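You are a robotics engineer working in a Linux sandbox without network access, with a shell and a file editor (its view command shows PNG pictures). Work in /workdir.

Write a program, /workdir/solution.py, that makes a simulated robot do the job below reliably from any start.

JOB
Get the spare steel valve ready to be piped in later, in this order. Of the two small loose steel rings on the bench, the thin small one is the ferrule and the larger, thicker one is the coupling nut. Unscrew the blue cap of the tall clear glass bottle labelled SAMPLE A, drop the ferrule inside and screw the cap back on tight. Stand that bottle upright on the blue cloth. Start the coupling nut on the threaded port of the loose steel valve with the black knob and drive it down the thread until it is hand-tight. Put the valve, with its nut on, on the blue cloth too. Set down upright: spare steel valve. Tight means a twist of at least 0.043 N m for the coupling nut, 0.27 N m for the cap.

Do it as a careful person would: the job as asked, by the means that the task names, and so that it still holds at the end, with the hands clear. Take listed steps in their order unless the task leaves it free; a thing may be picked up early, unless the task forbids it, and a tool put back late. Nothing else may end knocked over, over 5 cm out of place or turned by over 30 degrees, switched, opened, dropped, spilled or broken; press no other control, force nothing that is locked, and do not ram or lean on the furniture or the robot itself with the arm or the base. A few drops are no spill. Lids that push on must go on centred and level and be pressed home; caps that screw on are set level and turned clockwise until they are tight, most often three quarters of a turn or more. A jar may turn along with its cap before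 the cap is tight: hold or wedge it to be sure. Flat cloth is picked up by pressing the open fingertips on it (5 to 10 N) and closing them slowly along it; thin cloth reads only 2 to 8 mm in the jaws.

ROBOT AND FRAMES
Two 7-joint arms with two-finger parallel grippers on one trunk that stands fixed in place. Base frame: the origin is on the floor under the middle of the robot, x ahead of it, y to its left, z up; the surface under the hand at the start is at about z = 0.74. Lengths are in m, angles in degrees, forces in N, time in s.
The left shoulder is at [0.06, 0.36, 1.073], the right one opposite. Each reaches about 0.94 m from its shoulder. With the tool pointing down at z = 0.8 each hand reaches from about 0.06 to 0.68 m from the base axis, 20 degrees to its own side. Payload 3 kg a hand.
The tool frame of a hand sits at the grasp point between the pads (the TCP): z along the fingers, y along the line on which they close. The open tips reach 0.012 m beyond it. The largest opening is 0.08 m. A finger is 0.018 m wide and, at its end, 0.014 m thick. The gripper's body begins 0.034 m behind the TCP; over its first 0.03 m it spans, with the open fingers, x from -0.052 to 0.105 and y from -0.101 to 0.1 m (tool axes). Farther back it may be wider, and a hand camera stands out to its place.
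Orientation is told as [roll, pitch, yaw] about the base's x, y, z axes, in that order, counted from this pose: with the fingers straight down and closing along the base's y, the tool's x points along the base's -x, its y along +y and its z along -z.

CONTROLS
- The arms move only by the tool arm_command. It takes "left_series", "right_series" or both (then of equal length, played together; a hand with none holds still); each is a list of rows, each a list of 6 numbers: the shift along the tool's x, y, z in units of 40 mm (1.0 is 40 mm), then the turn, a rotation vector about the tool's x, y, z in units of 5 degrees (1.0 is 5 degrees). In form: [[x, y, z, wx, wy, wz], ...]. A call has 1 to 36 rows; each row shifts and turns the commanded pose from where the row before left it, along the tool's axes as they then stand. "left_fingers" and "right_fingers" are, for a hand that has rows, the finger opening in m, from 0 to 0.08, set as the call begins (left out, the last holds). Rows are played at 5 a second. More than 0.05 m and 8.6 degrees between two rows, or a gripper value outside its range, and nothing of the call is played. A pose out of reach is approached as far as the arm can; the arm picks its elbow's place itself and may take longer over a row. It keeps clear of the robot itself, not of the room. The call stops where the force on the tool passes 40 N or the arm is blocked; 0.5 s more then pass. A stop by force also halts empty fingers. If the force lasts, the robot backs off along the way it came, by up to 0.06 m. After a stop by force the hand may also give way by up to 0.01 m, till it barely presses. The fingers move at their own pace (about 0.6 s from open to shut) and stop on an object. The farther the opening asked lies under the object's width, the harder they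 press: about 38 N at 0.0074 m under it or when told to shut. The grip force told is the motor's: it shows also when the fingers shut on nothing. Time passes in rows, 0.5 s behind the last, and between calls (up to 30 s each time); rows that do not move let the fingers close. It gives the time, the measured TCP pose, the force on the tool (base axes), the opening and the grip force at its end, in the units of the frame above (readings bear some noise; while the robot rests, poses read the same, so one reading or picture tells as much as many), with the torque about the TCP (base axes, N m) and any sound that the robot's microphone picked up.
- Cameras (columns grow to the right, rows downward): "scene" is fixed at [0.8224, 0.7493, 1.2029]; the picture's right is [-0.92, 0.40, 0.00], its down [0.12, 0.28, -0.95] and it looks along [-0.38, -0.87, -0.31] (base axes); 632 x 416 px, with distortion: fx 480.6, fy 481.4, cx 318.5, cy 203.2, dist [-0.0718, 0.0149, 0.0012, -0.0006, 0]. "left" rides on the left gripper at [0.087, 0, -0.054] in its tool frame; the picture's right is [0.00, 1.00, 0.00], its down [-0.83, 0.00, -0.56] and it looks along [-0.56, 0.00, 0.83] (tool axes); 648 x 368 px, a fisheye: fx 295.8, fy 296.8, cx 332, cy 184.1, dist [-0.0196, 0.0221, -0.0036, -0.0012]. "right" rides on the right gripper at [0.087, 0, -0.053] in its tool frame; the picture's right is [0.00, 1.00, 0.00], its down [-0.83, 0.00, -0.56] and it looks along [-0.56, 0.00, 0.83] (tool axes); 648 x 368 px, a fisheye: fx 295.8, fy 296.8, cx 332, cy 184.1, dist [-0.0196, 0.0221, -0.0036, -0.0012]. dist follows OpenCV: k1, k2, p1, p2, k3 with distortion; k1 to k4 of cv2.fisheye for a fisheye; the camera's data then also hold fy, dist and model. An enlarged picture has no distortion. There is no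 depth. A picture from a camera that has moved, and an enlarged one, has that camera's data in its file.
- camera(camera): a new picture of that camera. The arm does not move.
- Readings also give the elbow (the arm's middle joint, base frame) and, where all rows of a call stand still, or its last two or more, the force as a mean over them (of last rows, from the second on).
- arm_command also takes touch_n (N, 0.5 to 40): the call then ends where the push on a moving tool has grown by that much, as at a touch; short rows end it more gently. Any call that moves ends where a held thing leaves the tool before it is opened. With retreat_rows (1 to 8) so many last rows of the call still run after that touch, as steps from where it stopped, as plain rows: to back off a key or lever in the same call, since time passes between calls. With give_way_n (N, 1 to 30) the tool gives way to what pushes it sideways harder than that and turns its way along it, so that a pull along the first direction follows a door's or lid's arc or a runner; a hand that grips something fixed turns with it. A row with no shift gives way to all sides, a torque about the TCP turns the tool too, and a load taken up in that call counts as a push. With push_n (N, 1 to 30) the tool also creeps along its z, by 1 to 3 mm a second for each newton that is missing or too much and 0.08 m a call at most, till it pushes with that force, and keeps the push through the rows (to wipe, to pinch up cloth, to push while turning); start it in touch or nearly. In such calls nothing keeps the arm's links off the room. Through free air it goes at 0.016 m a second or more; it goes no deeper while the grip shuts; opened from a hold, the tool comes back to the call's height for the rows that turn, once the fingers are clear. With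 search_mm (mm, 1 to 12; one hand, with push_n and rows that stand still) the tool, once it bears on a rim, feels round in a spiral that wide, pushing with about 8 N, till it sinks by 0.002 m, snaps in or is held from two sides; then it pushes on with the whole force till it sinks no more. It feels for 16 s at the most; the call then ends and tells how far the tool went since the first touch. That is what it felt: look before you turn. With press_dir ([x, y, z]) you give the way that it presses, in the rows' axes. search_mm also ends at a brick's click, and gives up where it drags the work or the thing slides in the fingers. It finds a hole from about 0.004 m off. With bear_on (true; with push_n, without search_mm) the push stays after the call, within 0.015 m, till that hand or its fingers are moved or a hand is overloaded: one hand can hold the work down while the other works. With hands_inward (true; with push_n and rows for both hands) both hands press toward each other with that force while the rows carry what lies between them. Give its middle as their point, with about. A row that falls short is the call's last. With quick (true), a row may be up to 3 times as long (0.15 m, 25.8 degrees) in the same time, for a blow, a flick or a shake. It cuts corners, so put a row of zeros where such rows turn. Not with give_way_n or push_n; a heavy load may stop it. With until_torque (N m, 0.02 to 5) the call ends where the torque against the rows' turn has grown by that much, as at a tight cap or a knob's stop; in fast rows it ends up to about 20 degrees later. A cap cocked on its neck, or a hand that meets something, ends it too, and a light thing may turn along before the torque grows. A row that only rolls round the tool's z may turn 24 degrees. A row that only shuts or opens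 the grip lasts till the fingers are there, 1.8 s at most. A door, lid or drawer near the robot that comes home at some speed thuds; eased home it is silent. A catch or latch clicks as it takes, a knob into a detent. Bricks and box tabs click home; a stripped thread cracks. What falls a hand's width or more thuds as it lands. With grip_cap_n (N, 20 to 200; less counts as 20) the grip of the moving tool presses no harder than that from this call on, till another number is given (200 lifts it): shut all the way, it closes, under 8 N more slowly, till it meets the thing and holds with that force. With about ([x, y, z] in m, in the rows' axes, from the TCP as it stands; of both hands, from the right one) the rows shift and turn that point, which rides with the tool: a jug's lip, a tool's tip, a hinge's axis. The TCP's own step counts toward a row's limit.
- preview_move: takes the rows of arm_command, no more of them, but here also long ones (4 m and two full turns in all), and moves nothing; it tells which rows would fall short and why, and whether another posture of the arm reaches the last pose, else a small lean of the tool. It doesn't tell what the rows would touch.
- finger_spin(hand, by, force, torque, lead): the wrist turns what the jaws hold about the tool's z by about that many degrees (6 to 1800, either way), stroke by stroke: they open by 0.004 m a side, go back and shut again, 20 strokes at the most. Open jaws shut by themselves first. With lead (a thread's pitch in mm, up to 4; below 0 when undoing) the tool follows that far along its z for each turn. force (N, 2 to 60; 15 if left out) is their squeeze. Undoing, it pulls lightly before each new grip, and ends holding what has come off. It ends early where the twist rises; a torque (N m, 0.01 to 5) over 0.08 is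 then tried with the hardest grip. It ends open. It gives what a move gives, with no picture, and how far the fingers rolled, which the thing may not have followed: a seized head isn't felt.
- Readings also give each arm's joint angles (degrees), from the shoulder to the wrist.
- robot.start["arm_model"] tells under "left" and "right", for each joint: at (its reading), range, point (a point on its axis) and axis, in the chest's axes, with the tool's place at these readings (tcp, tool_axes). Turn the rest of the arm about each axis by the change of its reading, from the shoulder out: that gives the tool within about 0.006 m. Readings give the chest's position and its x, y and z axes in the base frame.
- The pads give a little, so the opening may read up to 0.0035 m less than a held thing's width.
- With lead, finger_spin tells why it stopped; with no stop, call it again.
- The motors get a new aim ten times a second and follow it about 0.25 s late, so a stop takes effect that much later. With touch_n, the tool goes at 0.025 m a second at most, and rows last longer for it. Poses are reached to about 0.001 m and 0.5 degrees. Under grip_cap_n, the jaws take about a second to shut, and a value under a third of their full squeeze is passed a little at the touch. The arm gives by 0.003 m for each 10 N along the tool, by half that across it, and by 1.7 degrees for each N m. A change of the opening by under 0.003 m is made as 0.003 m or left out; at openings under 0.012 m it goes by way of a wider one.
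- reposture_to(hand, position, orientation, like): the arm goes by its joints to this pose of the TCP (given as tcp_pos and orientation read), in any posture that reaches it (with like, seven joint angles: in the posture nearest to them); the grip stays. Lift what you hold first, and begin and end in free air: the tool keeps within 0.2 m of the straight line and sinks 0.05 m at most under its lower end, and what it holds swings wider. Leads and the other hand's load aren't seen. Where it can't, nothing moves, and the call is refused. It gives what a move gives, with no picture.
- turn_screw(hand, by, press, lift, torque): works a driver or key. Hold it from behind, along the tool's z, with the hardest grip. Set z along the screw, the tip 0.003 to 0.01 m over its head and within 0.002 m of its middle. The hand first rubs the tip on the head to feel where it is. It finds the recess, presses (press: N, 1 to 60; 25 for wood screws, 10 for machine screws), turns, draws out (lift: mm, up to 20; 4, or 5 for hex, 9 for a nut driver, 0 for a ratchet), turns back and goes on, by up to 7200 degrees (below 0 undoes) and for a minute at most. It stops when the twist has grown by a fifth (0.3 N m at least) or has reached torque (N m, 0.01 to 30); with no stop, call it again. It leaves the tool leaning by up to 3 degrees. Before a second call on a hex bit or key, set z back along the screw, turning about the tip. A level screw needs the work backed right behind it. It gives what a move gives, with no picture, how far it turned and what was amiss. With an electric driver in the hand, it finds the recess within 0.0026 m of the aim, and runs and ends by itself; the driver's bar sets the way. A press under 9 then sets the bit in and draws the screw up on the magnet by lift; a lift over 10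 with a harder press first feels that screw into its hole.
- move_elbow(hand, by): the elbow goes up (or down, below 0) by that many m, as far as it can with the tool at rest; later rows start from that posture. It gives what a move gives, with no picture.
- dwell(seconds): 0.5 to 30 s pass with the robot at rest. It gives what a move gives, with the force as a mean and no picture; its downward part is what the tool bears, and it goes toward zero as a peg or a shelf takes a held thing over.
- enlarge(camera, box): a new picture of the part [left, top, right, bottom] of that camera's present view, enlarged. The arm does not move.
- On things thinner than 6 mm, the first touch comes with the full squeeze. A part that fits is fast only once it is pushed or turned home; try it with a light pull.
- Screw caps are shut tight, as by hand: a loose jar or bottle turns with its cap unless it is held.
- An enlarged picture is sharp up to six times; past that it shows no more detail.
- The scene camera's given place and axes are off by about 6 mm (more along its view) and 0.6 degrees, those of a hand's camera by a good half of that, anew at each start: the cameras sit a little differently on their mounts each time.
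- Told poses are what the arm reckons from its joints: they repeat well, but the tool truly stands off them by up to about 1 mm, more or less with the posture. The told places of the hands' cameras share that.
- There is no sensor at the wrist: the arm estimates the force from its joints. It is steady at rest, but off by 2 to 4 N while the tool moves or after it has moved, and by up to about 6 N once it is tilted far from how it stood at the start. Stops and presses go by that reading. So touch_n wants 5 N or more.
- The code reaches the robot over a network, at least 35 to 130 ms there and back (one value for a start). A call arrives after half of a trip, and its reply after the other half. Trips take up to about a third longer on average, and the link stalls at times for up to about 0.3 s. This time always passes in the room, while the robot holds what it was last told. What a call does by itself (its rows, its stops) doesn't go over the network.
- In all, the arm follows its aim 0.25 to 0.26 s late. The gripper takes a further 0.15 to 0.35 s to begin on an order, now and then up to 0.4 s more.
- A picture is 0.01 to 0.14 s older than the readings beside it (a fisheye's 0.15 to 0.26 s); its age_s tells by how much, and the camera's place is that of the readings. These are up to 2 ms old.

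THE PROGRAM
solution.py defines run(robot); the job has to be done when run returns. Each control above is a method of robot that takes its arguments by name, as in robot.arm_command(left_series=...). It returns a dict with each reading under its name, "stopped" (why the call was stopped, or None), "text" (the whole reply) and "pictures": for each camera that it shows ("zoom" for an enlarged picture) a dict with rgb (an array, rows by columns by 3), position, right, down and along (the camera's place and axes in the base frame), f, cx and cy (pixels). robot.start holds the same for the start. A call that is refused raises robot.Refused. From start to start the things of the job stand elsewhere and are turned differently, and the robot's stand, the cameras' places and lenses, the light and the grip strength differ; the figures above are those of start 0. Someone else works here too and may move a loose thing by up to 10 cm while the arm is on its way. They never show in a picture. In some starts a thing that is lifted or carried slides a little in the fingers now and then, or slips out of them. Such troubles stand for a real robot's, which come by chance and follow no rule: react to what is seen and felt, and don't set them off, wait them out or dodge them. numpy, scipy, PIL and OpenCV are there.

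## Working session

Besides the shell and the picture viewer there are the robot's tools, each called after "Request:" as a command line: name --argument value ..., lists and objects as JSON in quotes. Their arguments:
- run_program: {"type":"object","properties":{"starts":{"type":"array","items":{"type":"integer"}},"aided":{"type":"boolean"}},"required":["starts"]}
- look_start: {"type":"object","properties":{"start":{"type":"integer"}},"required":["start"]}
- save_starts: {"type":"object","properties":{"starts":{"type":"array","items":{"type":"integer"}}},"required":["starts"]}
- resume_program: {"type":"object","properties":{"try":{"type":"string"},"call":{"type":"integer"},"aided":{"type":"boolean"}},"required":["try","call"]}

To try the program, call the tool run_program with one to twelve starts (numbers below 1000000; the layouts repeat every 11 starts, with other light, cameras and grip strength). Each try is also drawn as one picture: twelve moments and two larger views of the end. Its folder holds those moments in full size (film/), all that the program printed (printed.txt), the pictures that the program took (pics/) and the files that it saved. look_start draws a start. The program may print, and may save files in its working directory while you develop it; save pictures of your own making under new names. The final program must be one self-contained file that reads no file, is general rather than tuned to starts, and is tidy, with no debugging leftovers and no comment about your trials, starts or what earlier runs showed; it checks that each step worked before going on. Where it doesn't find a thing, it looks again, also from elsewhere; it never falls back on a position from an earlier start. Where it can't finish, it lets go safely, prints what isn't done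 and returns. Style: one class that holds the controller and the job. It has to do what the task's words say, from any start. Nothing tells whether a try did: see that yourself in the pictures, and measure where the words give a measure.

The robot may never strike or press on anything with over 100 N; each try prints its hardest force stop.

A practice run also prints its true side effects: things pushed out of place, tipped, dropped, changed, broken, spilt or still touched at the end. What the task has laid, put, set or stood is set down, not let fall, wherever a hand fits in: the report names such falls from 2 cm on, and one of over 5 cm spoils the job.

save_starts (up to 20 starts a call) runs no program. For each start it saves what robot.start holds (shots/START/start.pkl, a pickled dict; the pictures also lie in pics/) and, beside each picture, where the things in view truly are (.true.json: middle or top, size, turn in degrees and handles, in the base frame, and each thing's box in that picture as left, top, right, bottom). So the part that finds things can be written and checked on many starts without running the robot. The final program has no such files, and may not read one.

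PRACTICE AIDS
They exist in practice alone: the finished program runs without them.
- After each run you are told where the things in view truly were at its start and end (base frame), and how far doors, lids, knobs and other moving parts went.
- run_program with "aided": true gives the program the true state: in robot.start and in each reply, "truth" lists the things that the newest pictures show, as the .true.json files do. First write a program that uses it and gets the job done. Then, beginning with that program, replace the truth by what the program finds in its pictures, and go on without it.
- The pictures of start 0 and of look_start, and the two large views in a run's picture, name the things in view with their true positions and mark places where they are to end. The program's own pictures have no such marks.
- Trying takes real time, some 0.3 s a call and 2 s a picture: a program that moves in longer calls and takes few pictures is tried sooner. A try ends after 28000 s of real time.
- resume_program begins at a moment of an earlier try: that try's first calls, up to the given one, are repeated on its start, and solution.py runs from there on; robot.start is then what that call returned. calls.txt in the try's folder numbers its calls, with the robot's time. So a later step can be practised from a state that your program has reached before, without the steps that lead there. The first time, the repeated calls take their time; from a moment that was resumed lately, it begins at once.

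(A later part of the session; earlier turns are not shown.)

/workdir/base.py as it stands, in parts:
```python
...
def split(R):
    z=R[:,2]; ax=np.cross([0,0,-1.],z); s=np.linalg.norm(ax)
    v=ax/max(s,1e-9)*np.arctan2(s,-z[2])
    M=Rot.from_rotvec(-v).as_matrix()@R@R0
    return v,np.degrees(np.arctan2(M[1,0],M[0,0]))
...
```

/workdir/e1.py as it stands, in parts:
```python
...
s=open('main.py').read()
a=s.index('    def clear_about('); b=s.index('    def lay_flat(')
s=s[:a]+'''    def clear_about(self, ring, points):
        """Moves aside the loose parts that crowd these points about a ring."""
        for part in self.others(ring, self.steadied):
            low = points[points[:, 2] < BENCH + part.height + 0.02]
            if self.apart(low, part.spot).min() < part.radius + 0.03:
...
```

Request:
run_program --starts '[52,53,54,55,56,57,58,59,60,61,62]' --aided false

```text
start 52: the program ran to its end; ended at 845 s after 429 calls; force stops 0; side effects: none; picture: runs/039_start52/film.png
truly, at the start (base frame, m): lab bottle middle [0.555, -0.252, 0.808], turned -169.0 degrees; steel ferrule middle [0.787, -0.148, 0.744], turned 24.0 degrees; wiping cloth middle [0.417, 0.148, 0.741], its own corners [[0.294, 0.274, 0.741], [0.29, 0.035, 0.741], [0.531, 0.028, 0.741], [0.536, 0.267, 0.741]], 100% lying open; spare angle valve middle [0.434, -0.324, 0.79], turned -104.0 degrees; cap middle [0.555, -0.252, 0.869], turned -169.0 degrees; spare valve knob middle [0.445, -0.27, 0.764], turned to -0.0 degrees (shut 0.0, open 180.0); slit foam collar middle [0.765, -0.386, 0.907]; foam pad middle [0.762, -0.384, 0.882]; soapy water tray middle [0.578, -0.4, 0.761], turned -90.0 degrees; ultrasonic cleaner lid middle [0.762, -0.396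, 0.867], turned to -0.0 degrees (shut 0.0, open 100.0); ultrasonic cleaner start key middle [0.754, -0.293, 0.815], slid to -0.0 (shut 0.0, open 0.002)
truly, at the end (base frame, m): lab bottle middle [0.472, 0.199, 0.809], turned 171.0 degrees; steel ferrule middle [0.47, 0.199, 0.75], turned 12.0 degrees; wiping cloth middle [0.417, 0.148, 0.741], its own corners [[0.294, 0.274, 0.741], [0.29, 0.035, 0.741], [0.531, 0.028, 0.741], [0.536, 0.267, 0.741]], 100% lying open; spare angle valve middle [0.359, 0.114, 0.791], turned 144.0 degrees; slit foam collar middle [0.765, -0.386, 0.907]; soapy water tray middle [0.578, -0.4, 0.761], turned -90.0 degrees; foam pad middle [0.762, -0.384, 0.882]; ultrasonic cleaner lid middle [0.762, -0.396, 0.867], turned to -0.0 degrees (shut 0.0, open 100.0); cap middle [0.472, 0.199, 0.869], turned 123.0 degrees; lid middle [0.59, 0.44, 0.829], turned -90.0 degrees; lid middle [0.59, 0.36, 0.829], turned -90.0 degrees; ultrasonic cleaner start key middle [0.754, -0.293, 0.815], slid to -0.0 (shut 0.0, open 0.002); lab thermometer middle [0.31, -0.55, 0.745], turned -90.0 degrees; silica gel jar middle [0.59, 0.44, 0.786], turned -90.0 degrees; ultrasonic cleaner middle [0.771, -0.394, 0.802], turned -91.0 degrees; measuring jug middle [0.64, -0.65, 0.812], turned -70.0 degrees
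truly, parts that move: spare valve knob turns from 0 (shut) to 180 (open) degrees: -0 at the start, -0 to -0 on the way, 0 at the end; ultrasonic cleaner lid turns from 0 (shut) to 100 (open) degrees: -0 at the start, -0 to -0 on the way, -0 at the end; ultrasonic cleaner start key slides from 0 (shut) to 2 (open) mm: -0 at the start, -0 to -0 on the way, -0 at the end; front organiser lid turns from 0 (shut) to 100 (open) degrees: -0 at the start, -0 to -0 on the way, -0 at the end; second organiser lid turns from 0 (shut) to 100 (open) degrees: -0 at the start, -0 to -0 on the way, -0 at the end; lower rod holder slides from 0 (shut) to 170 (open) mm: 0 at the start, 0 to 0 on the way, 0 at the end; lower rod holder bolt turns from 0 (shut) to 360 (open) degrees: 0 at the start, 0 to 0 on the way, 0 at the end; third organiser lid turns from 0 (shut) to 100 (open) degrees: -0 at the start, -0 to -0 on the way, -0 at the end
Done.

start 53: the program ran to its end; ended at 1022 s after 518 calls; force stops 0; side effects: none; picture: runs/039_start53/film.png
truly, at the start (base frame, m): lab bottle middle [0.54, -0.239, 0.808], turned 30.0 degrees; steel ferrule middle [0.707, -0.332, 0.744], turned -38.0 degrees; wiping cloth middle [0.417, 0.048, 0.741], its own corners [[0.294, 0.174, 0.741], [0.29, -0.065, 0.741], [0.531, -0.072, 0.741], [0.536, 0.167, 0.741]], 100% lying open; spare angle valve middle [0.348, -0.418, 0.79], turned -37.0 degrees; front organiser lid middle [0.697, 0.177, 0.896], turned to -0.0 degrees (shut 0.0, open 100.0); second organiser lid middle [0.754, 0.177, 0.896], turned to -0.0 degrees (shut 0.0, open 100.0); third organiser lid middle [0.811, 0.177, 0.896], turned to -0.0 degrees (shut 0.0, open 100.0); cap middle [0.54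, -0.239, 0.869], turned 30.0 degrees; blank flange middle [0.753, 0.151, 0.834], turned -10.0 degrees; flange clamp middle [0.798, 0.092, 0.836], turned -90.0 degrees; rear organiser lid middle [0.868, 0.177, 0.896], turned to -0.0 degrees (shut 0.0, open 100.0); spare valve knob middle [0.303, -0.387, 0.764], turned to -0.0 degrees (shut 0.0, open 180.0); blank flange middle [0.751, 0.203, 0.834], turned -50.0 degrees; flange clamp middle [0.796, 0.18, 0.836], turned -90.0 degrees; lid middle [0.59, 0.26, 0.829], turned -90.0 degrees; soapy water tray middle [0.578, -0.5, 0.761], turned -90.0 degrees
truly, at the end (base frame, m): lab bottle middle [0.466, 0.092, 0.809], turned 20.0 degrees; steel ferrule middle [0.467, 0.092, 0.75], turned -138.0 degrees; wiping cloth middle [0.417, 0.048, 0.741], its own corners [[0.294, 0.174, 0.741], [0.29, -0.065, 0.741], [0.531, -0.072, 0.741], [0.536, 0.167, 0.741]], 100% lying open; spare angle valve middle [0.37, -0.005, 0.791], turned 143.0 degrees; slit foam collar middle [0.765, -0.486, 0.907]; soapy water tray middle [0.578, -0.5, 0.761], turned -90.0 degrees; foam pad middle [0.762, -0.484, 0.882]; lid middle [0.59, 0.34, 0.829], turned -90.0 degrees; ultrasonic cleaner lid middle [0.762, -0.496, 0.867], turned to -0.0 degrees (shut 0.0, open 100.0); ultrasonic cleaner start key middle [0.754, -0.393, 0.815], slid to -0.0 (shut 0.0, open 0.002); lid middle [0.59, 0.26, 0.829], turned -90.0 degrees; coupling nut middle [0.372, -0.004, 0.835], turned 39.0 degrees
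truly, parts that move: front organiser lid turns from 0 (shut) to 100 (open) degrees: -0 at the start, -0 to -0 on the way, -0 at the end; second organiser lid turns from 0 (shut) to 100 (open) degrees: -0 at the start, -0 to -0 on the way, -0 at the end; third organiser lid turns from 0 (shut) to 100 (open) degrees: -0 at the start, -0 to -0 on the way, -0 at the end; rear organiser lid turns from 0 (shut) to 100 (open) degrees: -0 at the start, -0 to -0 on the way, -0 at the end; spare valve knob turns from 0 (shut) to 180 (open) degrees: -0 at the start, -0 to -0 on the way, 0 at the end; ultrasonic cleaner lid turns from 0 (shut) to 100 (open) degrees: -0 at the start, -0 to -0 on the way, -0 at the end; ultrasonic cleaner start key slides from 0 (shut) to 2 (open) mm: -0 at the start, -0 to -0 on the way, -0 at the end; lower rod holder bolt turns from 0 (shut) to 360 (open) degrees: 0 at the start, 0 to 0 on the way, 0 at the end
Done.

start 54: the program ran to its end; ended at 957 s after 480 calls; force stops 0; side effects: none; picture: runs/039_start54/film.png
truly, at the start (base frame, m): lab bottle middle [0.592, -0.28, 0.808], turned 124.0 degrees; steel ferrule middle [0.81, -0.155, 0.744], turned -2.0 degrees; wiping cloth middle [0.467, 0.098, 0.741], its own corners [[0.344, 0.224, 0.741], [0.34, -0.015, 0.741], [0.581, -0.022, 0.741], [0.586, 0.217, 0.741]], 100% lying open; spare angle valve middle [0.378, -0.392, 0.79], turned -173.0 degrees; cap middle [0.592, -0.28, 0.869], turned 124.0 degrees; spare valve knob middle [0.432, -0.382, 0.764], turned to -0.0 degrees (shut 0.0, open 180.0); front organiser lid middle [0.747, 0.227, 0.896], turned to -0.0 degrees (shut 0.0, open 100.0); soapy water tray middle [0.628, -0.45, 0.761], turned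 -90.0 degrees; slit foam collar middle [0.815, -0.436, 0.907]; lab thermometer middle [0.36, -0.6, 0.745], turned -90.0 degrees; foam pad middle [0.812, -0.434, 0.882]; second organiser lid middle [0.804, 0.227, 0.896], turned to -0.0 degrees (shut 0.0, open 100.0); ultrasonic cleaner lid middle [0.812, -0.446, 0.867], turned to -0.0 degrees (shut 0.0, open 100.0); measuring jug middle [0.69, -0.7, 0.812], turned -70.0 degrees; lid middle [0.64, 0.31, 0.829], turned -90.0 degrees; third organiser lid middle [0.861, 0.227, 0.896], turned to -0.0 degrees (shut 0.0, open 100.0)
truly, at the end (base frame, m): lab bottle middle [0.518, 0.151, 0.809], turned 112.0 degrees; steel ferrule middle [0.517, 0.15, 0.75], turned -11.0 degrees; wiping cloth middle [0.467, 0.098, 0.741], its own corners [[0.344, 0.224, 0.741], [0.34, -0.015, 0.741], [0.581, -0.022, 0.741], [0.586, 0.217, 0.741]], 100% lying open; spare angle valve middle [0.42, 0.053, 0.791], turned 142.0 degrees; soapy water tray middle [0.628, -0.45, 0.761], turned -90.0 degrees; slit foam collar middle [0.815, -0.436, 0.907]; foam pad middle [0.812, -0.434, 0.882]; lid middle [0.64, 0.39, 0.829], turned -90.0 degrees; ultrasonic cleaner lid middle [0.812, -0.446, 0.867], turned to -0.0 degrees (shut 0.0, open 100.0); lab thermometer middle [0.36, -0.6, 0.745], turned -90.0 degrees; cap middle [0.518, 0.151, 0.87], turned 103.0 degrees
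truly, parts that move: spare valve knob turns from 0 (shut) to 180 (open) degrees: -0 at the start, -0 to -0 on the way, 0 at the end; front organiser lid turns from 0 (shut) to 100 (open) degrees: -0 at the start, -0 to -0 on the way, -0 at the end; second organiser lid turns from 0 (shut) to 100 (open) degrees: -0 at the start, -0 to -0 on the way, -0 at the end; ultrasonic cleaner lid turns from 0 (shut) to 100 (open) degrees: -0 at the start, -0 to -0 on the way, -0 at the end; third organiser lid turns from 0 (shut) to 100 (open) degrees: -0 at the start, -0 to -0 on the way, -0 at the end; ultrasonic cleaner start key slides from 0 (shut) to 2 (open) mm: -0 at the start, -0 to -0 on the way, -0 at the end; lower rod holder bolt turns from 0 (shut) to 360 (open) degrees: 0 at the start, 0 to 0 on the way, 0 at the end; lower rod holder slides from 0 (shut) to 170 (open) mm: 0 at the start, 0 to 0 on the way, 0 at the end
Done.

start 55: the program ran to its end; ended at 837 s after 416 calls; force stops 0; side effects: none; picture: runs/039_start55/film.png
truly, at the start (base frame, m): lab bottle middle [0.595, -0.219, 0.808], turned 124.0 degrees; steel ferrule middle [0.782, -0.204, 0.744], turned -31.0 degrees; wiping cloth middle [0.417, 0.148, 0.741], its own corners [[0.294, 0.274, 0.741], [0.29, 0.035, 0.741], [0.531, 0.028, 0.741], [0.536, 0.267, 0.741]], 100% lying open; spare angle valve middle [0.468, -0.358, 0.79], turned -130.0 degrees; cap middle [0.595, -0.219, 0.869], turned 124.0 degrees; front organiser lid middle [0.697, 0.277, 0.896], turned to -0.0 degrees (shut 0.0, open 100.0); second organiser lid middle [0.754, 0.277, 0.896], turned to -0.0 degrees (shut 0.0, open 100.0); slit foam collar middle [0.765, -0.386, 0.907]; spare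 valve knob middle [0.501, -0.314, 0.764], turned to -0.0 degrees (shut 0.0, open 180.0); third organiser lid middle [0.811, 0.277, 0.896], turned to -0.0 degrees (shut 0.0, open 100.0); foam pad middle [0.762, -0.384, 0.882]; ultrasonic cleaner lid middle [0.762, -0.396, 0.867], turned to -0.0 degrees (shut 0.0, open 100.0); soapy water tray middle [0.578, -0.4, 0.761], turned -90.0 degrees; rear organiser lid middle [0.868, 0.277, 0.896], turned to -0.0 degrees (shut 0.0, open 100.0); centring ring middle [0.694, 0.329, 0.832], turned -50.0 degrees; marker pen middle [0.655, 0.025, 0.749], turned -82.0 degrees
truly, at the end (base frame, m): lab bottle middle [0.47, 0.199, 0.809], turned 112.0 degrees; steel ferrule middle [0.468, 0.197, 0.75], turned 160.0 degrees; wiping cloth middle [0.417, 0.148, 0.741], its own corners [[0.294, 0.274, 0.741], [0.29, 0.035, 0.741], [0.531, 0.028, 0.741], [0.536, 0.267, 0.741]], 100% lying open; spare angle valve middle [0.368, 0.101, 0.791], turned 145.0 degrees; slit foam collar middle [0.765, -0.386, 0.907]; soapy water tray middle [0.578, -0.4, 0.761], turned -90.0 degrees; foam pad middle [0.762, -0.384, 0.882]; ultrasonic cleaner lid middle [0.762, -0.396, 0.867], turned to -0.0 degrees (shut 0.0, open 100.0); cap middle [0.47, 0.199, 0.87], turned 66.0 degrees; lid middle [0.59, 0.44, 0.829], turned -90.0 degrees; lid middle [0.59, 0.36, 0.829], turned -90.0 degrees; ultrasonic cleaner start key middle [0.754, -0.293, 0.815], slid to -0.0 (shut 0.0, open 0.002); lab thermometer middle [0.31, -0.55, 0.745], turned -90.0 degrees; silica gel jar middle [0.59, 0.44, 0.786], turned -90.0 degrees; measuring jug middle [0.64, -0.65, 0.812], turned -70.0 degrees; ultrasonic cleaner middle [0.771, -0.394, 0.802], turned -91.0 degrees
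truly, parts that move: front organiser lid turns from 0 (shut) to 100 (open) degrees: -0 at the start, -0 to -0 on the way, -0 at the end; second organiser lid turns from 0 (shut) to 100 (open) degrees: -0 at the start, -0 to -0 on the way, -0 at the end; spare valve knob turns from 0 (shut) to 180 (open) degrees: -0 at the start, -0 to -0 on the way, 0 at the end; third organiser lid turns from 0 (shut) to 100 (open) degrees: -0 at the start, -0 to -0 on the way, -0 at the end; ultrasonic cleaner lid turns from 0 (shut) to 100 (open) degrees: -0 at the start, -0 to -0 on the way, -0 at the end; rear organiser lid turns from 0 (shut) to 100 (open) degrees: -0 at the start, -0 to -0 on the way, -0 at the end; ultrasonic cleaner start key slides from 0 (shut) to 2 (open) mm: -0 at the start, -0 to -0 on the way, -0 at the end; lower rod holder slides from 0 (shut) to 170 (open) mm: 0 at the start, 0 to 0 on the way, 0 at the end
Done.

start 56: the program ran to its end; ended at 858 s after 435 calls; force stops 0; side effects: none; picture: runs/039_start56/film.png
truly, at the start (base frame, m): lab bottle middle [0.49, -0.218, 0.808], turned -128.0 degrees; steel ferrule middle [0.853, -0.144, 0.744], turned 164.0 degrees; wiping cloth middle [0.367, 0.098, 0.741], its own corners [[0.244, 0.224, 0.741], [0.24, -0.015, 0.741], [0.481, -0.022, 0.741], [0.486, 0.217, 0.741]], 100% lying open; spare angle valve middle [0.39, -0.497, 0.79], turned -39.0 degrees; slit foam collar middle [0.715, -0.436, 0.907]; foam pad middle [0.712, -0.434, 0.882]; cap middle [0.49, -0.218, 0.869], turned -128.0 degrees; ultrasonic cleaner lid middle [0.712, -0.446, 0.867], turned to -0.0 degrees (shut 0.0, open 100.0); front organiser lid middle [0.647, 0.227, 0.896], turned to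 -0.0 degrees (shut 0.0, open 100.0); soapy water tray middle [0.528, -0.45, 0.761], turned -90.0 degrees; second organiser lid middle [0.704, 0.227, 0.896], turned to -0.0 degrees (shut 0.0, open 100.0); spare valve knob middle [0.346, -0.465, 0.764], turned to -0.0 degrees (shut 0.0, open 180.0); ultrasonic cleaner start key middle [0.704, -0.343, 0.815], slid to -0.0 (shut 0.0, open 0.002); third organiser lid middle [0.761, 0.227, 0.896], turned to -0.0 degrees (shut 0.0, open 100.0); flange clamp middle [0.748, 0.142, 0.836], turned -90.0 degrees; measuring jug middle [0.59, -0.7, 0.812], turned -70.0 degrees
truly, at the end (base frame, m): lab bottle middle [0.421, 0.139, 0.809], turned -139.0 degrees; steel ferrule middle [0.419, 0.138, 0.75], turned 142.0 degrees; wiping cloth middle [0.367, 0.098, 0.741], its own corners [[0.244, 0.224, 0.741], [0.24, -0.015, 0.741], [0.481, -0.022, 0.741], [0.486, 0.217, 0.741]], 100% lying open; spare angle valve middle [0.311, 0.055, 0.791], turned 140.0 degrees; slit foam collar middle [0.715, -0.436, 0.907]; foam pad middle [0.712, -0.434, 0.882]; ultrasonic cleaner lid middle [0.712, -0.446, 0.867], turned to -0.0 degrees (shut 0.0, open 100.0); soapy water tray middle [0.528, -0.45, 0.761], turned -90.0 degrees; lid middle [0.54, 0.39, 0.829], turned -90.0 degrees; ultrasonic cleaner start key middle [0.704, -0.343, 0.815], slid to -0.0 (shut 0.0, open 0.002); lid middle [0.54, 0.31, 0.829], turned -90.0 degrees; ultrasonic cleaner middle [0.721, -0.444, 0.802], turned -91.0 degrees; silica gel jar middle [0.54, 0.39, 0.786], turned -90.0 degrees; cap middle [0.421, 0.139, 0.869], turned 176.0 degrees; silica sand jar middle [0.54, 0.31, 0.786], turned -90.0 degrees
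truly, parts that move: ultrasonic cleaner lid turns from 0 (shut) to 100 (open) degrees: -0 at the start, -0 to -0 on the way, -0 at the end; front organiser lid turns from 0 (shut) to 100 (open) degrees: -0 at the start, -0 to -0 on the way, -0 at the end; second organiser lid turns from 0 (shut) to 100 (open) degrees: -0 at the start, -0 to -0 on the way, -0 at the end; spare valve knob turns from 0 (shut) to 180 (open) degrees: -0 at the start, -0 to -0 on the way, 0 at the end; ultrasonic cleaner start key slides from 0 (shut) to 2 (open) mm: -0 at the start, -0 to -0 on the way, -0 at the end; third organiser lid turns from 0 (shut) to 100 (open) degrees: -0 at the start, -0 to -0 on the way, -0 at the end; lower rod holder bolt turns from 0 (shut) to 360 (open) degrees: 0 at the start, 0 to 0 on the way, 0 at the end; lower rod holder slides from 0 (shut) to 170 (open) mm: 0 at the start, 0 to 0 on the way, 0 at the end
Done.

start 57: the program ran to its end; ended at 903 s after 454 calls; force stops 0; side effects: none; picture: runs/039_start57/film.png
truly, at the start (base frame, m): lab bottle middle [0.513, -0.234, 0.808], turned -14.0 degrees; steel ferrule middle [0.726, -0.148, 0.744], turned -107.0 degrees; wiping cloth middle [0.367, 0.098, 0.741], its own corners [[0.244, 0.224, 0.741], [0.24, -0.015, 0.741], [0.481, -0.022, 0.741], [0.486, 0.217, 0.741]], 100% lying open; spare angle valve middle [0.309, -0.196, 0.79], turned -144.0 degrees; cap middle [0.513, -0.234, 0.869], turned -14.0 degrees; slit foam collar middle [0.715, -0.436, 0.907]; foam pad middle [0.712, -0.434, 0.882]; ultrasonic cleaner lid middle [0.712, -0.446, 0.867], turned to -0.0 degrees (shut 0.0, open 100.0); front organiser lid middle [0.647, 0.227, 0.896], turned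 to -0.0 degrees (shut 0.0, open 100.0); soapy water tray middle [0.528, -0.45, 0.761], turned -90.0 degrees; ultrasonic cleaner start key middle [0.704, -0.343, 0.815], slid to -0.0 (shut 0.0, open 0.002); second organiser lid middle [0.704, 0.227, 0.896], turned to -0.0 degrees (shut 0.0, open 100.0); centring ring middle [0.644, 0.175, 0.832], turned 30.0 degrees; ultrasonic cleaner middle [0.721, -0.444, 0.802], turned -91.0 degrees; blank flange middle [0.702, 0.149, 0.834], turned 30.0 degrees; third organiser lid middle [0.761, 0.227, 0.896], turned to -0.0 degrees (shut 0.0, open 100.0)
truly, at the end (base frame, m): lab bottle middle [0.423, 0.15, 0.809], turned -22.0 degrees; steel ferrule middle [0.421, 0.153, 0.75], turned -131.0 degrees; wiping cloth middle [0.367, 0.098, 0.741], its own corners [[0.244, 0.224, 0.741], [0.24, -0.015, 0.741], [0.481, -0.022, 0.741], [0.486, 0.217, 0.741]], 100% lying open; spare angle valve middle [0.325, 0.053, 0.791], turned 149.0 degrees; slit foam collar middle [0.715, -0.436, 0.907]; foam pad middle [0.712, -0.434, 0.882]; ultrasonic cleaner lid middle [0.712, -0.446, 0.867], turned to -0.0 degrees (shut 0.0, open 100.0); soapy water tray middle [0.528, -0.45, 0.761], turned -90.0 degrees; lid middle [0.54, 0.39, 0.829], turned -90.0 degrees; ultrasonic cleaner start key middle [0.704, -0.343, 0.815], slid to -0.0 (shut 0.0, open 0.002); lid middle [0.54, 0.31, 0.829], turned -90.0 degrees; cap middle [0.423, 0.15, 0.87], turned -70.0 degrees; silica gel jar middle [0.54, 0.39, 0.786], turned -90.0 degrees; ultrasonic cleaner middle [0.721, -0.444, 0.802], turned -91.0 degrees; silica sand jar middle [0.54, 0.31, 0.786], turned -90.0 degrees
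truly, parts that move: ultrasonic cleaner lid turns from 0 (shut) to 100 (open) degrees: -0 at the start, -0 to -0 on the way, -0 at the end; front organiser lid turns from 0 (shut) to 100 (open) degrees: -0 at the start, -0 to -0 on the way, -0 at the end; ultrasonic cleaner start key slides from 0 (shut) to 2 (open) mm: -0 at the start, -0 to -0 on the way, -0 at the end; second organiser lid turns from 0 (shut) to 100 (open) degrees: -0 at the start, -0 to -0 on the way, -0 at the end; third organiser lid turns from 0 (shut) to 100 (open) degrees: -0 at the start, -0 to -0 on the way, -0 at the end; spare valve knob turns from 0 (shut) to 180 (open) degrees: -0 at the start, -0 to -0 on the way, 0 at the end; lower rod holder bolt turns from 0 (shut) to 360 (open) degrees: 0 at the start, 0 to 0 on the way, 0 at the end; lower rod holder slides from 0 (shut) to 170 (open) mm: 0 at the start, 0 to 0 on the way, 0 at the end
Done.

start 58: the program ran to its end; ended at 850 s after 434 calls; force stops 0; side effects: none; picture: runs/039_start58/film.png
truly, at the start (base frame, m): lab bottle middle [0.541, -0.294, 0.808], turned 100.0 degrees; steel ferrule middle [0.676, -0.379, 0.744], turned 121.0 degrees; wiping cloth middle [0.367, -0.002, 0.741], its own corners [[0.244, 0.124, 0.741], [0.24, -0.115, 0.741], [0.481, -0.122, 0.741], [0.486, 0.117, 0.741]], 100% lying open; spare angle valve middle [0.299, -0.269, 0.79], turned 68.0 degrees; cap middle [0.541, -0.294, 0.869], turned 100.0 degrees; spare valve knob middle [0.281, -0.322, 0.764], turned to -0.0 degrees (shut 0.0, open 180.0); slit foam collar middle [0.715, -0.536, 0.907]; front organiser lid middle [0.647, 0.127, 0.896], turned to -0.0 degrees (shut 0.0, open 100.0); lid middle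 [0.54, 0.21, 0.829], turned -90.0 degrees; foam pad middle [0.712, -0.534, 0.882]; soapy water tray middle [0.528, -0.55, 0.761], turned -90.0 degrees; ultrasonic cleaner lid middle [0.712, -0.546, 0.867], turned to -0.0 degrees (shut 0.0, open 100.0); ultrasonic cleaner start key middle [0.704, -0.443, 0.815], slid to -0.0 (shut 0.0, open 0.002)
truly, at the end (base frame, m): lab bottle middle [0.422, 0.044, 0.809], turned 97.0 degrees; wiping cloth middle [0.367, -0.002, 0.741], its own corners [[0.244, 0.124, 0.741], [0.24, -0.115, 0.741], [0.481, -0.122, 0.741], [0.486, 0.117, 0.741]], 100% lying open; spare angle valve middle [0.312, -0.041, 0.791], turned 144.0 degrees; slit foam collar middle [0.715, -0.536, 0.907]; foam pad middle [0.712, -0.534, 0.882]; ultrasonic cleaner start key middle [0.704, -0.443, 0.815], slid to -0.0 (shut 0.0, open 0.002); ultrasonic cleaner lid middle [0.712, -0.546, 0.867], turned to -0.0 degrees (shut 0.0, open 100.0); lid middle [0.54, 0.29, 0.829], turned -90.0 degrees; soapy water tray middle [0.528, -0.55, 0.761], turned -90.0 degrees; coupling nut middle [0.315, -0.039, 0.835], turned 37.0 degrees; lid middle [0.54, 0.21, 0.829], turned -90.0 degrees; silica gel jar middle [0.54, 0.29, 0.786], turned -90.0 degrees
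truly, parts that move: spare valve knob turns from 0 (shut) to 180 (open) degrees: -0 at the start, -0 to -0 on the way, 0 at the end; front organiser lid turns from 0 (shut) to 100 (open) degrees: -0 at the start, -0 to -0 on the way, -0 at the end; ultrasonic cleaner lid turns from 0 (shut) to 100 (open) degrees: -0 at the start, -0 to -0 on the way, -0 at the end; ultrasonic cleaner start key slides from 0 (shut) to 2 (open) mm: -0 at the start, -0 to -0 on the way, -0 at the end; second organiser lid turns from 0 (shut) to 100 (open) degrees: -0 at the start, -0 to -0 on the way, -0 at the end; third organiser lid turns from 0 (shut) to 100 (open) degrees: -0 at the start, -0 to -0 on the way, -0 at the end; rear organiser lid turns from 0 (shut) to 100 (open) degrees: -0 at the start, -0 to -0 on the way, -0 at the end; tube furnace upper latch turns from 0 (shut) to 100 (open) degrees: 14 at the start, 14 to 14 on the way, 14 at the end
Done.

start 59: the program ran to its end; ended at 986 s after 494 calls; force stops 0; side effects: none; picture: runs/039_start59/film.png
truly, at the start (base frame, m): lab bottle middle [0.504, -0.075, 0.808], turned -55.0 degrees; steel ferrule middle [0.79, -0.121, 0.744], turned 159.0 degrees; wiping cloth middle [0.367, 0.098, 0.741], its own corners [[0.244, 0.224, 0.741], [0.24, -0.015, 0.741], [0.481, -0.022, 0.741], [0.486, 0.217, 0.741]], 100% lying open; spare angle valve middle [0.337, -0.397, 0.79], turned -48.0 degrees; front organiser lid middle [0.647, 0.227, 0.896], turned to -0.0 degrees (shut 0.0, open 100.0); second organiser lid middle [0.704, 0.227, 0.896], turned to -0.0 degrees (shut 0.0, open 100.0); centring ring middle [0.646, 0.123, 0.832], turned 70.0 degrees; centring ring middle [0.644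, 0.175, 0.832], turned 30.0 degrees; centring ring middle [0.646, 0.227, 0.832], turned -10.0 degrees; third organiser lid middle [0.761, 0.227, 0.896], turned to -0.0 degrees (shut 0.0, open 100.0); cap middle [0.504, -0.075, 0.869], turned -55.0 degrees; centring ring middle [0.644, 0.279, 0.832], turned -50.0 degrees; lid middle [0.54, 0.31, 0.829], turned -90.0 degrees; spare valve knob middle [0.299, -0.357, 0.764], turned to -0.0 degrees (shut 0.0, open 180.0); rear organiser lid middle [0.818, 0.227, 0.896], turned to -0.0 degrees (shut 0.0, open 100.0); centring ring middle [0.646, 0.331, 0.832], turned -90.0 degrees
truly, at the end (base frame, m): lab bottle middle [0.42, 0.151, 0.809], turned -72.0 degrees; steel ferrule middle [0.424, 0.156, 0.75], turned 129.0 degrees; wiping cloth middle [0.367, 0.098, 0.741], its own corners [[0.244, 0.224, 0.741], [0.24, -0.015, 0.741], [0.481, -0.022, 0.741], [0.486, 0.217, 0.741]], 100% lying open; spare angle valve middle [0.31, 0.066, 0.791], turned 151.0 degrees; slit foam collar middle [0.715, -0.436, 0.907]; foam pad middle [0.712, -0.434, 0.882]; ultrasonic cleaner lid middle [0.712, -0.446, 0.867], turned to -0.0 degrees (shut 0.0, open 100.0); soapy water tray middle [0.528, -0.45, 0.761], turned -90.0 degrees; lid middle [0.54, 0.39, 0.829], turned -90.0 degrees; ultrasonic cleaner start key middle [0.704, -0.343, 0.815], slid to -0.0 (shut 0.0, open 0.002); lid middle [0.54, 0.31, 0.829], turned -90.0 degrees; cap middle [0.42, 0.151, 0.87], turned -110.0 degrees; silica gel jar middle [0.54, 0.39, 0.786], turned -90.0 degrees; ultrasonic cleaner middle [0.721, -0.444, 0.802], turned -91.0 degrees; silica sand jar middle [0.54, 0.31, 0.786], turned -90.0 degrees; front organiser lid middle [0.647, 0.227, 0.896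], turned to -0.0 degrees (shut 0.0, open 100.0)
truly, parts that move: front organiser lid turns from 0 (shut) to 100 (open) degrees: -0 at the start, -0 to -0 on the way, -0 at the end; second organiser lid turns from 0 (shut) to 100 (open) degrees: -0 at the start, -0 to -0 on the way, -0 at the end; third organiser lid turns from 0 (shut) to 100 (open) degrees: -0 at the start, -0 to -0 on the way, -0 at the end; spare valve knob turns from 0 (shut) to 180 (open) degrees: -0 at the start, -0 to -0 on the way, 0 at the end; rear organiser lid turns from 0 (shut) to 100 (open) degrees: -0 at the start, -0 to -0 on the way, -0 at the end; ultrasonic cleaner lid turns from 0 (shut) to 100 (open) degrees: -0 at the start, -0 to -0 on the way, -0 at the end; ultrasonic cleaner start key slides from 0 (shut) to 2 (open) mm: -0 at the start, -0 to -0 on the way, -0 at the end; lower rod holder bolt turns from 0 (shut) to 360 (open) degrees: 0 at the start, 0 to 0 on the way, 0 at the end
Done.

start 60: the program ran to its end; ended at 856 s after 450 calls; force stops 0; side effects: none; picture: runs/039_start60/film.png
truly, at the start (base frame, m): lab bottle middle [0.481, -0.086, 0.808], turned 137.0 degrees; steel ferrule middle [0.68, -0.129, 0.744], turned -20.0 degrees; wiping cloth middle [0.367, 0.098, 0.741], its own corners [[0.244, 0.224, 0.741], [0.24, -0.015, 0.741], [0.481, -0.022, 0.741], [0.486, 0.217, 0.741]], 100% lying open; spare angle valve middle [0.384, -0.412, 0.79], turned -170.0 degrees; second organiser lid middle [0.704, 0.227, 0.896], turned to -0.0 degrees (shut 0.0, open 100.0); front organiser lid middle [0.647, 0.227, 0.896], turned to -0.0 degrees (shut 0.0, open 100.0); third organiser lid middle [0.761, 0.227, 0.896],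 turned to -0.0 degrees (shut 0.0, open 100.0); rear organiser lid middle [0.818, 0.227, 0.896], turned to -0.0 degrees (shut 0.0, open 100.0); blank flange middle [0.702, 0.149, 0.834], turned 30.0 degrees; blank flange middle [0.703, 0.201, 0.834], turned -10.0 degrees; flange clamp jaw middle [0.769, 0.142, 0.836], turned to -0.0 degrees (shut 0.0, open 110.0); centring ring middle [0.646, 0.227, 0.832], turned -10.0 degrees; blank flange middle [0.701, 0.253, 0.834], turned -50.0 degrees; flange clamp jaw middle [0.767, 0.23, 0.836], turned to -0.0 degrees (shut 0.0, open 110.0); slit foam collar middle [0.715, -0.436, 0.907]; centring ring middle [0.644, 0.279, 0.832], turned -50.0 degrees
truly, at the end (base frame, m): lab bottle middle [0.422, 0.153, 0.809], turned 126.0 degrees; steel ferrule middle [0.422, 0.154, 0.75], turned -36.0 degrees; wiping cloth middle [0.367, 0.098, 0.741], its own corners [[0.244, 0.224, 0.741], [0.24, -0.015, 0.741], [0.481, -0.022, 0.741], [0.486, 0.217, 0.741]], 100% lying open; spare angle valve middle [0.321, 0.054, 0.791], turned 147.0 degrees; slit foam collar middle [0.715, -0.436, 0.907]; foam pad middle [0.712, -0.434, 0.882]; ultrasonic cleaner lid middle [0.712, -0.446, 0.867], turned to -0.0 degrees (shut 0.0, open 100.0); soapy water tray middle [0.528, -0.45, 0.761], turned -90.0 degrees; lid middle [0.54, 0.39, 0.829], turned -90.0 degrees; ultrasonic cleaner start key middle [0.704, -0.343, 0.815], slid to -0.0 (shut 0.0, open 0.002); lid middle [0.54, 0.31, 0.829], turned -90.0 degrees; cap middle [0.421, 0.153, 0.87], turned 88.0 degrees; silica gel jar middle [0.54, 0.39, 0.786], turned -90.0 degrees; ultrasonic cleaner middle [0.721, -0.444, 0.802], turned -91.0 degrees; silica sand jar middle [0.54, 0.31, 0.786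], turned -90.0 degrees
truly, parts that move: second organiser lid turns from 0 (shut) to 100 (open) degrees: -0 at the start, -0 to -0 on the way, -0 at the end; front organiser lid turns from 0 (shut) to 100 (open) degrees: -0 at the start, -0 to -0 on the way, -0 at the end; third organiser lid turns from 0 (shut) to 100 (open) degrees: -0 at the start, -0 to -0 on the way, -0 at the end; rear organiser lid turns from 0 (shut) to 100 (open) degrees: -0 at the start, -0 to -0 on the way, -0 at the end; flange clamp jaw turns from 0 (shut) to 110 (open) degrees: -0 at the start, -0 to -0 on the way, -0 at the end; flange clamp jaw turns from 0 (shut) to 110 (open) degrees: -0 at the start, -0 to -0 on the way, -0 at the end; ultrasonic cleaner lid turns from 0 (shut) to 100 (open) degrees: -0 at the start, -0 to -0 on the way, -0 at the end; ultrasonic cleaner start key slides from 0 (shut) to 2 (open) mm: -0 at the start, -0 to -0 on the way, -0 at the end
Done.

start 61: the program ran to its end; ended at 862 s after 442 calls; force stops 1, the hardest at 40 N; side effects: none; picture: runs/039_start61/film.png
truly, at the start (base frame, m): lab bottle middle [0.587, -0.384, 0.808], turned 0.0 degrees; steel ferrule middle [0.731, -0.294, 0.744], turned 78.0 degrees; wiping cloth middle [0.417, -0.052, 0.741], its own corners [[0.294, 0.074, 0.741], [0.29, -0.165, 0.741], [0.531, -0.172, 0.741], [0.536, 0.067, 0.741]], 100% lying open; spare angle valve middle [0.439, -0.269, 0.79], turned 6.0 degrees; front organiser lid middle [0.697, 0.077, 0.896], turned to -0.0 degrees (shut 0.0, open 100.0); cap middle [0.587, -0.384, 0.869], turned 0.0 degrees; second organiser lid middle [0.754, 0.077, 0.896], turned to -0.0 degrees (shut 0.0, open 100.0); lid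 middle [0.59, 0.16, 0.829], turned -90.0 degrees; spare valve knob middle [0.385, -0.278, 0.764], turned to -0.0 degrees (shut 0.0, open 180.0); third organiser lid middle [0.811, 0.077, 0.896], turned to -0.0 degrees (shut 0.0, open 100.0); lid middle [0.59, 0.24, 0.829], turned -90.0 degrees; silica sand jar middle [0.59, 0.16, 0.786], turned -90.0 degrees; rear organiser lid middle [0.868, 0.077, 0.896], turned to -0.0 degrees (shut 0.0, open 100.0)
truly, at the end (base frame, m): lab bottle middle [0.469, -0.004, 0.809], turned -8.0 degrees; steel ferrule middle [0.467, -0.003, 0.75], turned 76.0 degrees; wiping cloth middle [0.417, -0.052, 0.741], its own corners [[0.294, 0.074, 0.741], [0.29, -0.165, 0.741], [0.531, -0.172, 0.741], [0.536, 0.067, 0.741]], 100% lying open; spare angle valve middle [0.36, -0.09, 0.791], turned 152.0 degrees; coupling nut middle [0.362, -0.088, 0.835], turned 81.0 degrees; spare valve knob middle [0.41, -0.113, 0.764], turned to 0.0 degrees (shut 0.0, open 180.0); cap middle [0.469, -0.004, 0.87], turned -49.0 degrees; slit foam collar middle [0.765, -0.586, 0.907]; ultrasonic cleaner start key middle [0.754, -0.493, 0.815], slid to -0.0 (shut 0.0, open 0.002); soapy water tray middle [0.578, -0.6, 0.761], turned -90.0 degrees; foam pad middle [0.762, -0.584, 0.882]; marker pen middle [0.655, -0.175, 0.749], turned -82.0 degrees
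truly, parts that move: front organiser lid turns from 0 (shut) to 100 (open) degrees: -0 at the start, -0 to -0 on the way, -0 at the end; second organiser lid turns from 0 (shut) to 100 (open) degrees: -0 at the start, -0 to -0 on the way, -0 at the end; spare valve knob turns from 0 (shut) to 180 (open) degrees: -0 at the start, -0 to -0 on the way, 0 at the end; third organiser lid turns from 0 (shut) to 100 (open) degrees: -0 at the start, -0 to -0 on the way, -0 at the end; rear organiser lid turns from 0 (shut) to 100 (open) degrees: -0 at the start, -0 to -0 on the way, -0 at the end; ultrasonic cleaner start key slides from 0 (shut) to 2 (open) mm: -0 at the start, -0 to -0 on the way, -0 at the end; ultrasonic cleaner lid turns from 0 (shut) to 100 (open) degrees: -0 at the start, -0 to -0 on the way, -0 at the end; lower rod holder bolt turns from 0 (shut) to 360 (open) degrees: 0 at the start, 0 to 0 on the way, 0 at the end
Done.

start 62: the program ran to its end; ended at 820 s after 423 calls; force stops 0; side effects: none; picture: runs/039_start62/film.png
truly, at the start (base frame, m): lab bottle middle [0.544, -0.224, 0.808], turned 62.0 degrees; steel ferrule middle [0.725, -0.13, 0.744], turned -83.0 degrees; wiping cloth middle [0.367, 0.098, 0.741], its own corners [[0.244, 0.224, 0.741], [0.24, -0.015, 0.741], [0.481, -0.022, 0.741], [0.486, 0.217, 0.741]], 100% lying open; spare angle valve middle [0.393, -0.484, 0.79], turned 107.0 degrees; slit foam collar middle [0.715, -0.436, 0.907]; foam pad middle [0.712, -0.434, 0.882]; ultrasonic cleaner lid middle [0.712, -0.446, 0.867], turned to -0.0 degrees (shut 0.0, open 100.0); cap middle [0.544, -0.224, 0.869], turned 62.0 degrees; spare valve knob middle [0.412, -0.536, 0.764], turned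 to -0.0 degrees (shut 0.0, open 180.0); soapy water tray middle [0.528, -0.45, 0.761], turned -90.0 degrees; front organiser lid middle [0.647, 0.227, 0.896], turned to -0.0 degrees (shut 0.0, open 100.0); measuring jug middle [0.59, -0.7, 0.812], turned -70.0 degrees; ultrasonic cleaner start key middle [0.704, -0.343, 0.815], slid to -0.0 (shut 0.0, open 0.002); lid middle [0.54, 0.31, 0.829], turned -90.0 degrees; ultrasonic cleaner middle [0.721, -0.444, 0.802], turned -91.0 degrees; second organiser lid middle [0.704, 0.227, 0.896], turned to -0.0 degrees (shut 0.0, open 100.0)
truly, at the end (base frame, m): lab bottle middle [0.422, 0.15, 0.809], turned 50.0 degrees; steel ferrule middle [0.422, 0.151, 0.75], turned -97.0 degrees; wiping cloth middle [0.367, 0.098, 0.741], its own corners [[0.244, 0.224, 0.741], [0.24, -0.015, 0.741], [0.481, -0.022, 0.741], [0.486, 0.217, 0.741]], 100% lying open; spare angle valve middle [0.322, 0.054, 0.791], turned 138.0 degrees; slit foam collar middle [0.715, -0.436, 0.907]; foam pad middle [0.712, -0.434, 0.882]; ultrasonic cleaner lid middle [0.712, -0.446, 0.867], turned to -0.0 degrees (shut 0.0, open 100.0); soapy water tray middle [0.528, -0.45, 0.761], turned -90.0 degrees; lid middle [0.54, 0.39, 0.829], turned -90.0 degrees; ultrasonic cleaner start key middle [0.704, -0.343, 0.815], slid to -0.0 (shut 0.0, open 0.002); lid middle [0.54, 0.31, 0.829], turned -90.0 degrees; cap middle [0.422, 0.15, 0.87], turned 10.0 degrees; silica gel jar middle [0.54, 0.39, 0.786], turned -90.0 degrees; ultrasonic cleaner middle [0.721, -0.444, 0.802], turned -91.0 degrees; silica sand jar middle [0.54, 0.31, 0.786], turned -90.0 degrees
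truly, parts that move: ultrasonic cleaner lid turns from 0 (shut) to 100 (open) degrees: -0 at the start, -0 to -0 on the way, -0 at the end; spare valve knob turns from 0 (shut) to 180 (open) degrees: -0 at the start, -0 to -0 on the way, 0 at the end; front organiser lid turns from 0 (shut) to 100 (open) degrees: -0 at the start, -0 to -0 on the way, -0 at the end; ultrasonic cleaner start key slides from 0 (shut) to 2 (open) mm: -0 at the start, -0 to -0 on the way, -0 at the end; second organiser lid turns from 0 (shut) to 100 (open) degrees: -0 at the start, -0 to -0 on the way, -0 at the end; third organiser lid turns from 0 (shut) to 100 (open) degrees: -0 at the start, -0 to -0 on the way, -0 at the end; lower rod holder bolt turns from 0 (shut) to 360 (open) degrees: 0 at the start, 0 to 0 on the way, 0 at the end; lower rod holder slides from 0 (shut) to 170 (open) mm: 0 at the start, 0 to 0 on the way, 0 at the end
Done.
```

```bash
cd /workdir && cmp main.py solution.py && ls runs/039_start61 runs/039_start61/film && head -c 900 runs/039_start61/calls.txt && echo ... && grep -n -i -E "force|stop" runs/039_start61/calls.txt | cut -c1-220 | head -20
```

```text
runs/039_start61:
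calls.txt
film
film.png
pics
printed.txt
solution.py

runs/039_start61/film:
00_0s.png
01_26s.png
02_81s.png
03_120s.png
04_155s.png
05_203s.png
06_257s.png
07_323s.png
08_406s.png
09_579s.png
10_727s.png
11_862s.png
1 3.8 s arm_command
2 3.8 s preview_move
3 5.8 s arm_command
4 6.8 s dwell
5 6.9 s camera
6 6.9 s preview_move
7 9.3 s arm_command
8 10.3 s dwell
9 10.4 s camera
10 10.5 s preview_move
11 12.8 s arm_command
12 13.9 s dwell
13 13.9 s camera
14 14.0 s preview_move
15 17.3 s arm_command
16 18.4 s dwell
17 18.4 s camera
18 18.5 s preview_move
19 20.9 s arm_command
20 21.9 s dwell
21 21.9 s camera
22 22.0 s preview_move
23 26.2 s arm_command
24 27.2 s dwell
25 27.3 s camera
26 27.3 s preview_move
27 29.8 s arm_command
28 30.9 s dwell
29 30.9 s camera
30 31.0 s preview_move
31 33.5 s arm_command
32 34.6 s dwell
33 34.6 s camera
34 34.7 s preview_move
35 36.8 s arm_command
36 37.9 s dwell
37 37.9 s camera
38 38.0 s preview_move
39 40.5 s arm_command
40 41.5 s dwell
41 41.6 s camera
42 69.2 s preview_move
43 73.5 s arm_command
44 80.7 s arm_command
45 81.8 s dwell
46 81.8 s enlarge
47 82.1 s pre...
```

View /workdir/runs/039_start58/film.png

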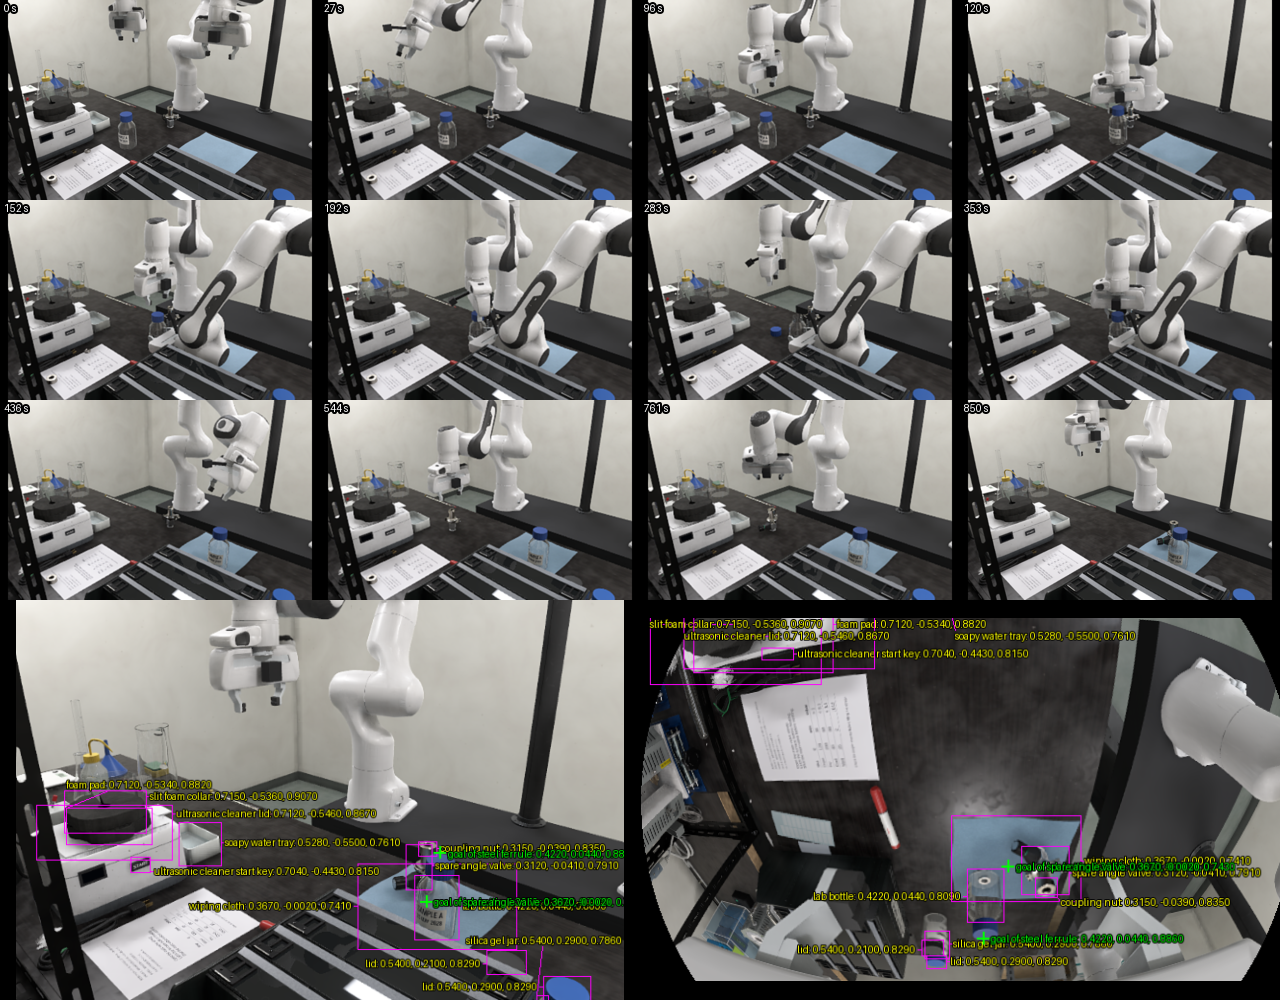

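```bash
cd /workdir && cat > rc.py <<'E'
import sys,glob,re
for d in sorted(glob.glob(f'runs/{sys.argv[1]}_start*')):
    L=[l.split() for l in open(d+'/calls.txt') if re.match(r'\d+ ',l)]
    rec=[(int(b[0]),float(b[1])) for a,b in zip(L,L[1:]) if b[3]=='dwell' and float(b[1])-float(a[1])>1.4 and float(b[1])-float(a[1])<2.0]
    print(d,len(L),'long dwells',rec, open(d+'/printed.txt').read().strip()[:100])
E
python rc.py 039; ls runs/039_start52/pics | tail -24; grep -v "arm_command$\|dwell$\|enlarge$\|camera$\|preview_move$" runs/039_start61/calls.txt | head
```

```text
runs/039_start52 429 long dwells [(424, 836.3), (426, 839.1)] Done.
runs/039_start53 518 long dwells [(129, 264.3), (513, 1014.0), (515, 1016.8)] Done.
runs/039_start54 480 long dwells [(190, 389.4), (475, 947.7), (477, 950.4)] Done.
runs/039_start55 416 long dwells [(411, 828.4), (413, 831.2)] Done.
runs/039_start56 435 long dwells [(54, 94.0), (430, 850.0), (432, 852.8)] Done.
runs/039_start57 454 long dwells [(449, 894.2), (451, 897.0)] Done.
runs/039_start58 434 long dwells [(429, 842.4), (431, 845.1)] Done.
runs/039_start59 494 long dwells [(198, 416.9), (489, 977.2), (491, 980.0)] Done.
runs/039_start60 450 long dwells [(445, 848.1), (447, 850.8)] Done.
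runs/039_start61 442 long dwells [(437, 854.4), (439, 857.1)] Done.
runs/039_start62 423 long dwells [(418, 811.9), (420, 814.6)] Done.
408_zoom.json
408_zoom.png
417_zoom.json
417_zoom.png
420_zoom.json
420_zoom.png
426_zoom.json
426_zoom.png
439_zoom.json
439_zoom.png
444_right.json
444_right.png
448_right.json
448_right.png
453_zoom.json
453_zoom.png
456_zoom.json
456_zoom.png
461_zoom.json
461_zoom.png
465_right.json
465_right.png
469_right.json
469_right.png
```

```bash
cd /workdir && cat > endm.py <<'E'
import sys,glob,cv2,numpy as np
T=[]
for d in sorted(glob.glob(f'runs/{sys.argv[1]}_start*'),key=lambda s:int(s.split('start')[1])):
    z=sorted(glob.glob(d+'/pics/*_zoom.png'))
    t=np.hstack([cv2.resize(cv2.imread(p),(220,220),interpolation=cv2.INTER_AREA) for p in (z[-3],z[-1])])
    cv2.putText(t,d.split('start')[1],(4,20),0,.7,(0,255,255),2); T.append(t)
while len(T)%3: T.append(T[0]*0)
cv2.imwrite('v/end.png',np.vstack([np.hstack(T[i:i+3]) for i in range(0,len(T),3)]))
E
python endm.py 039
```

```text
(no output)
```

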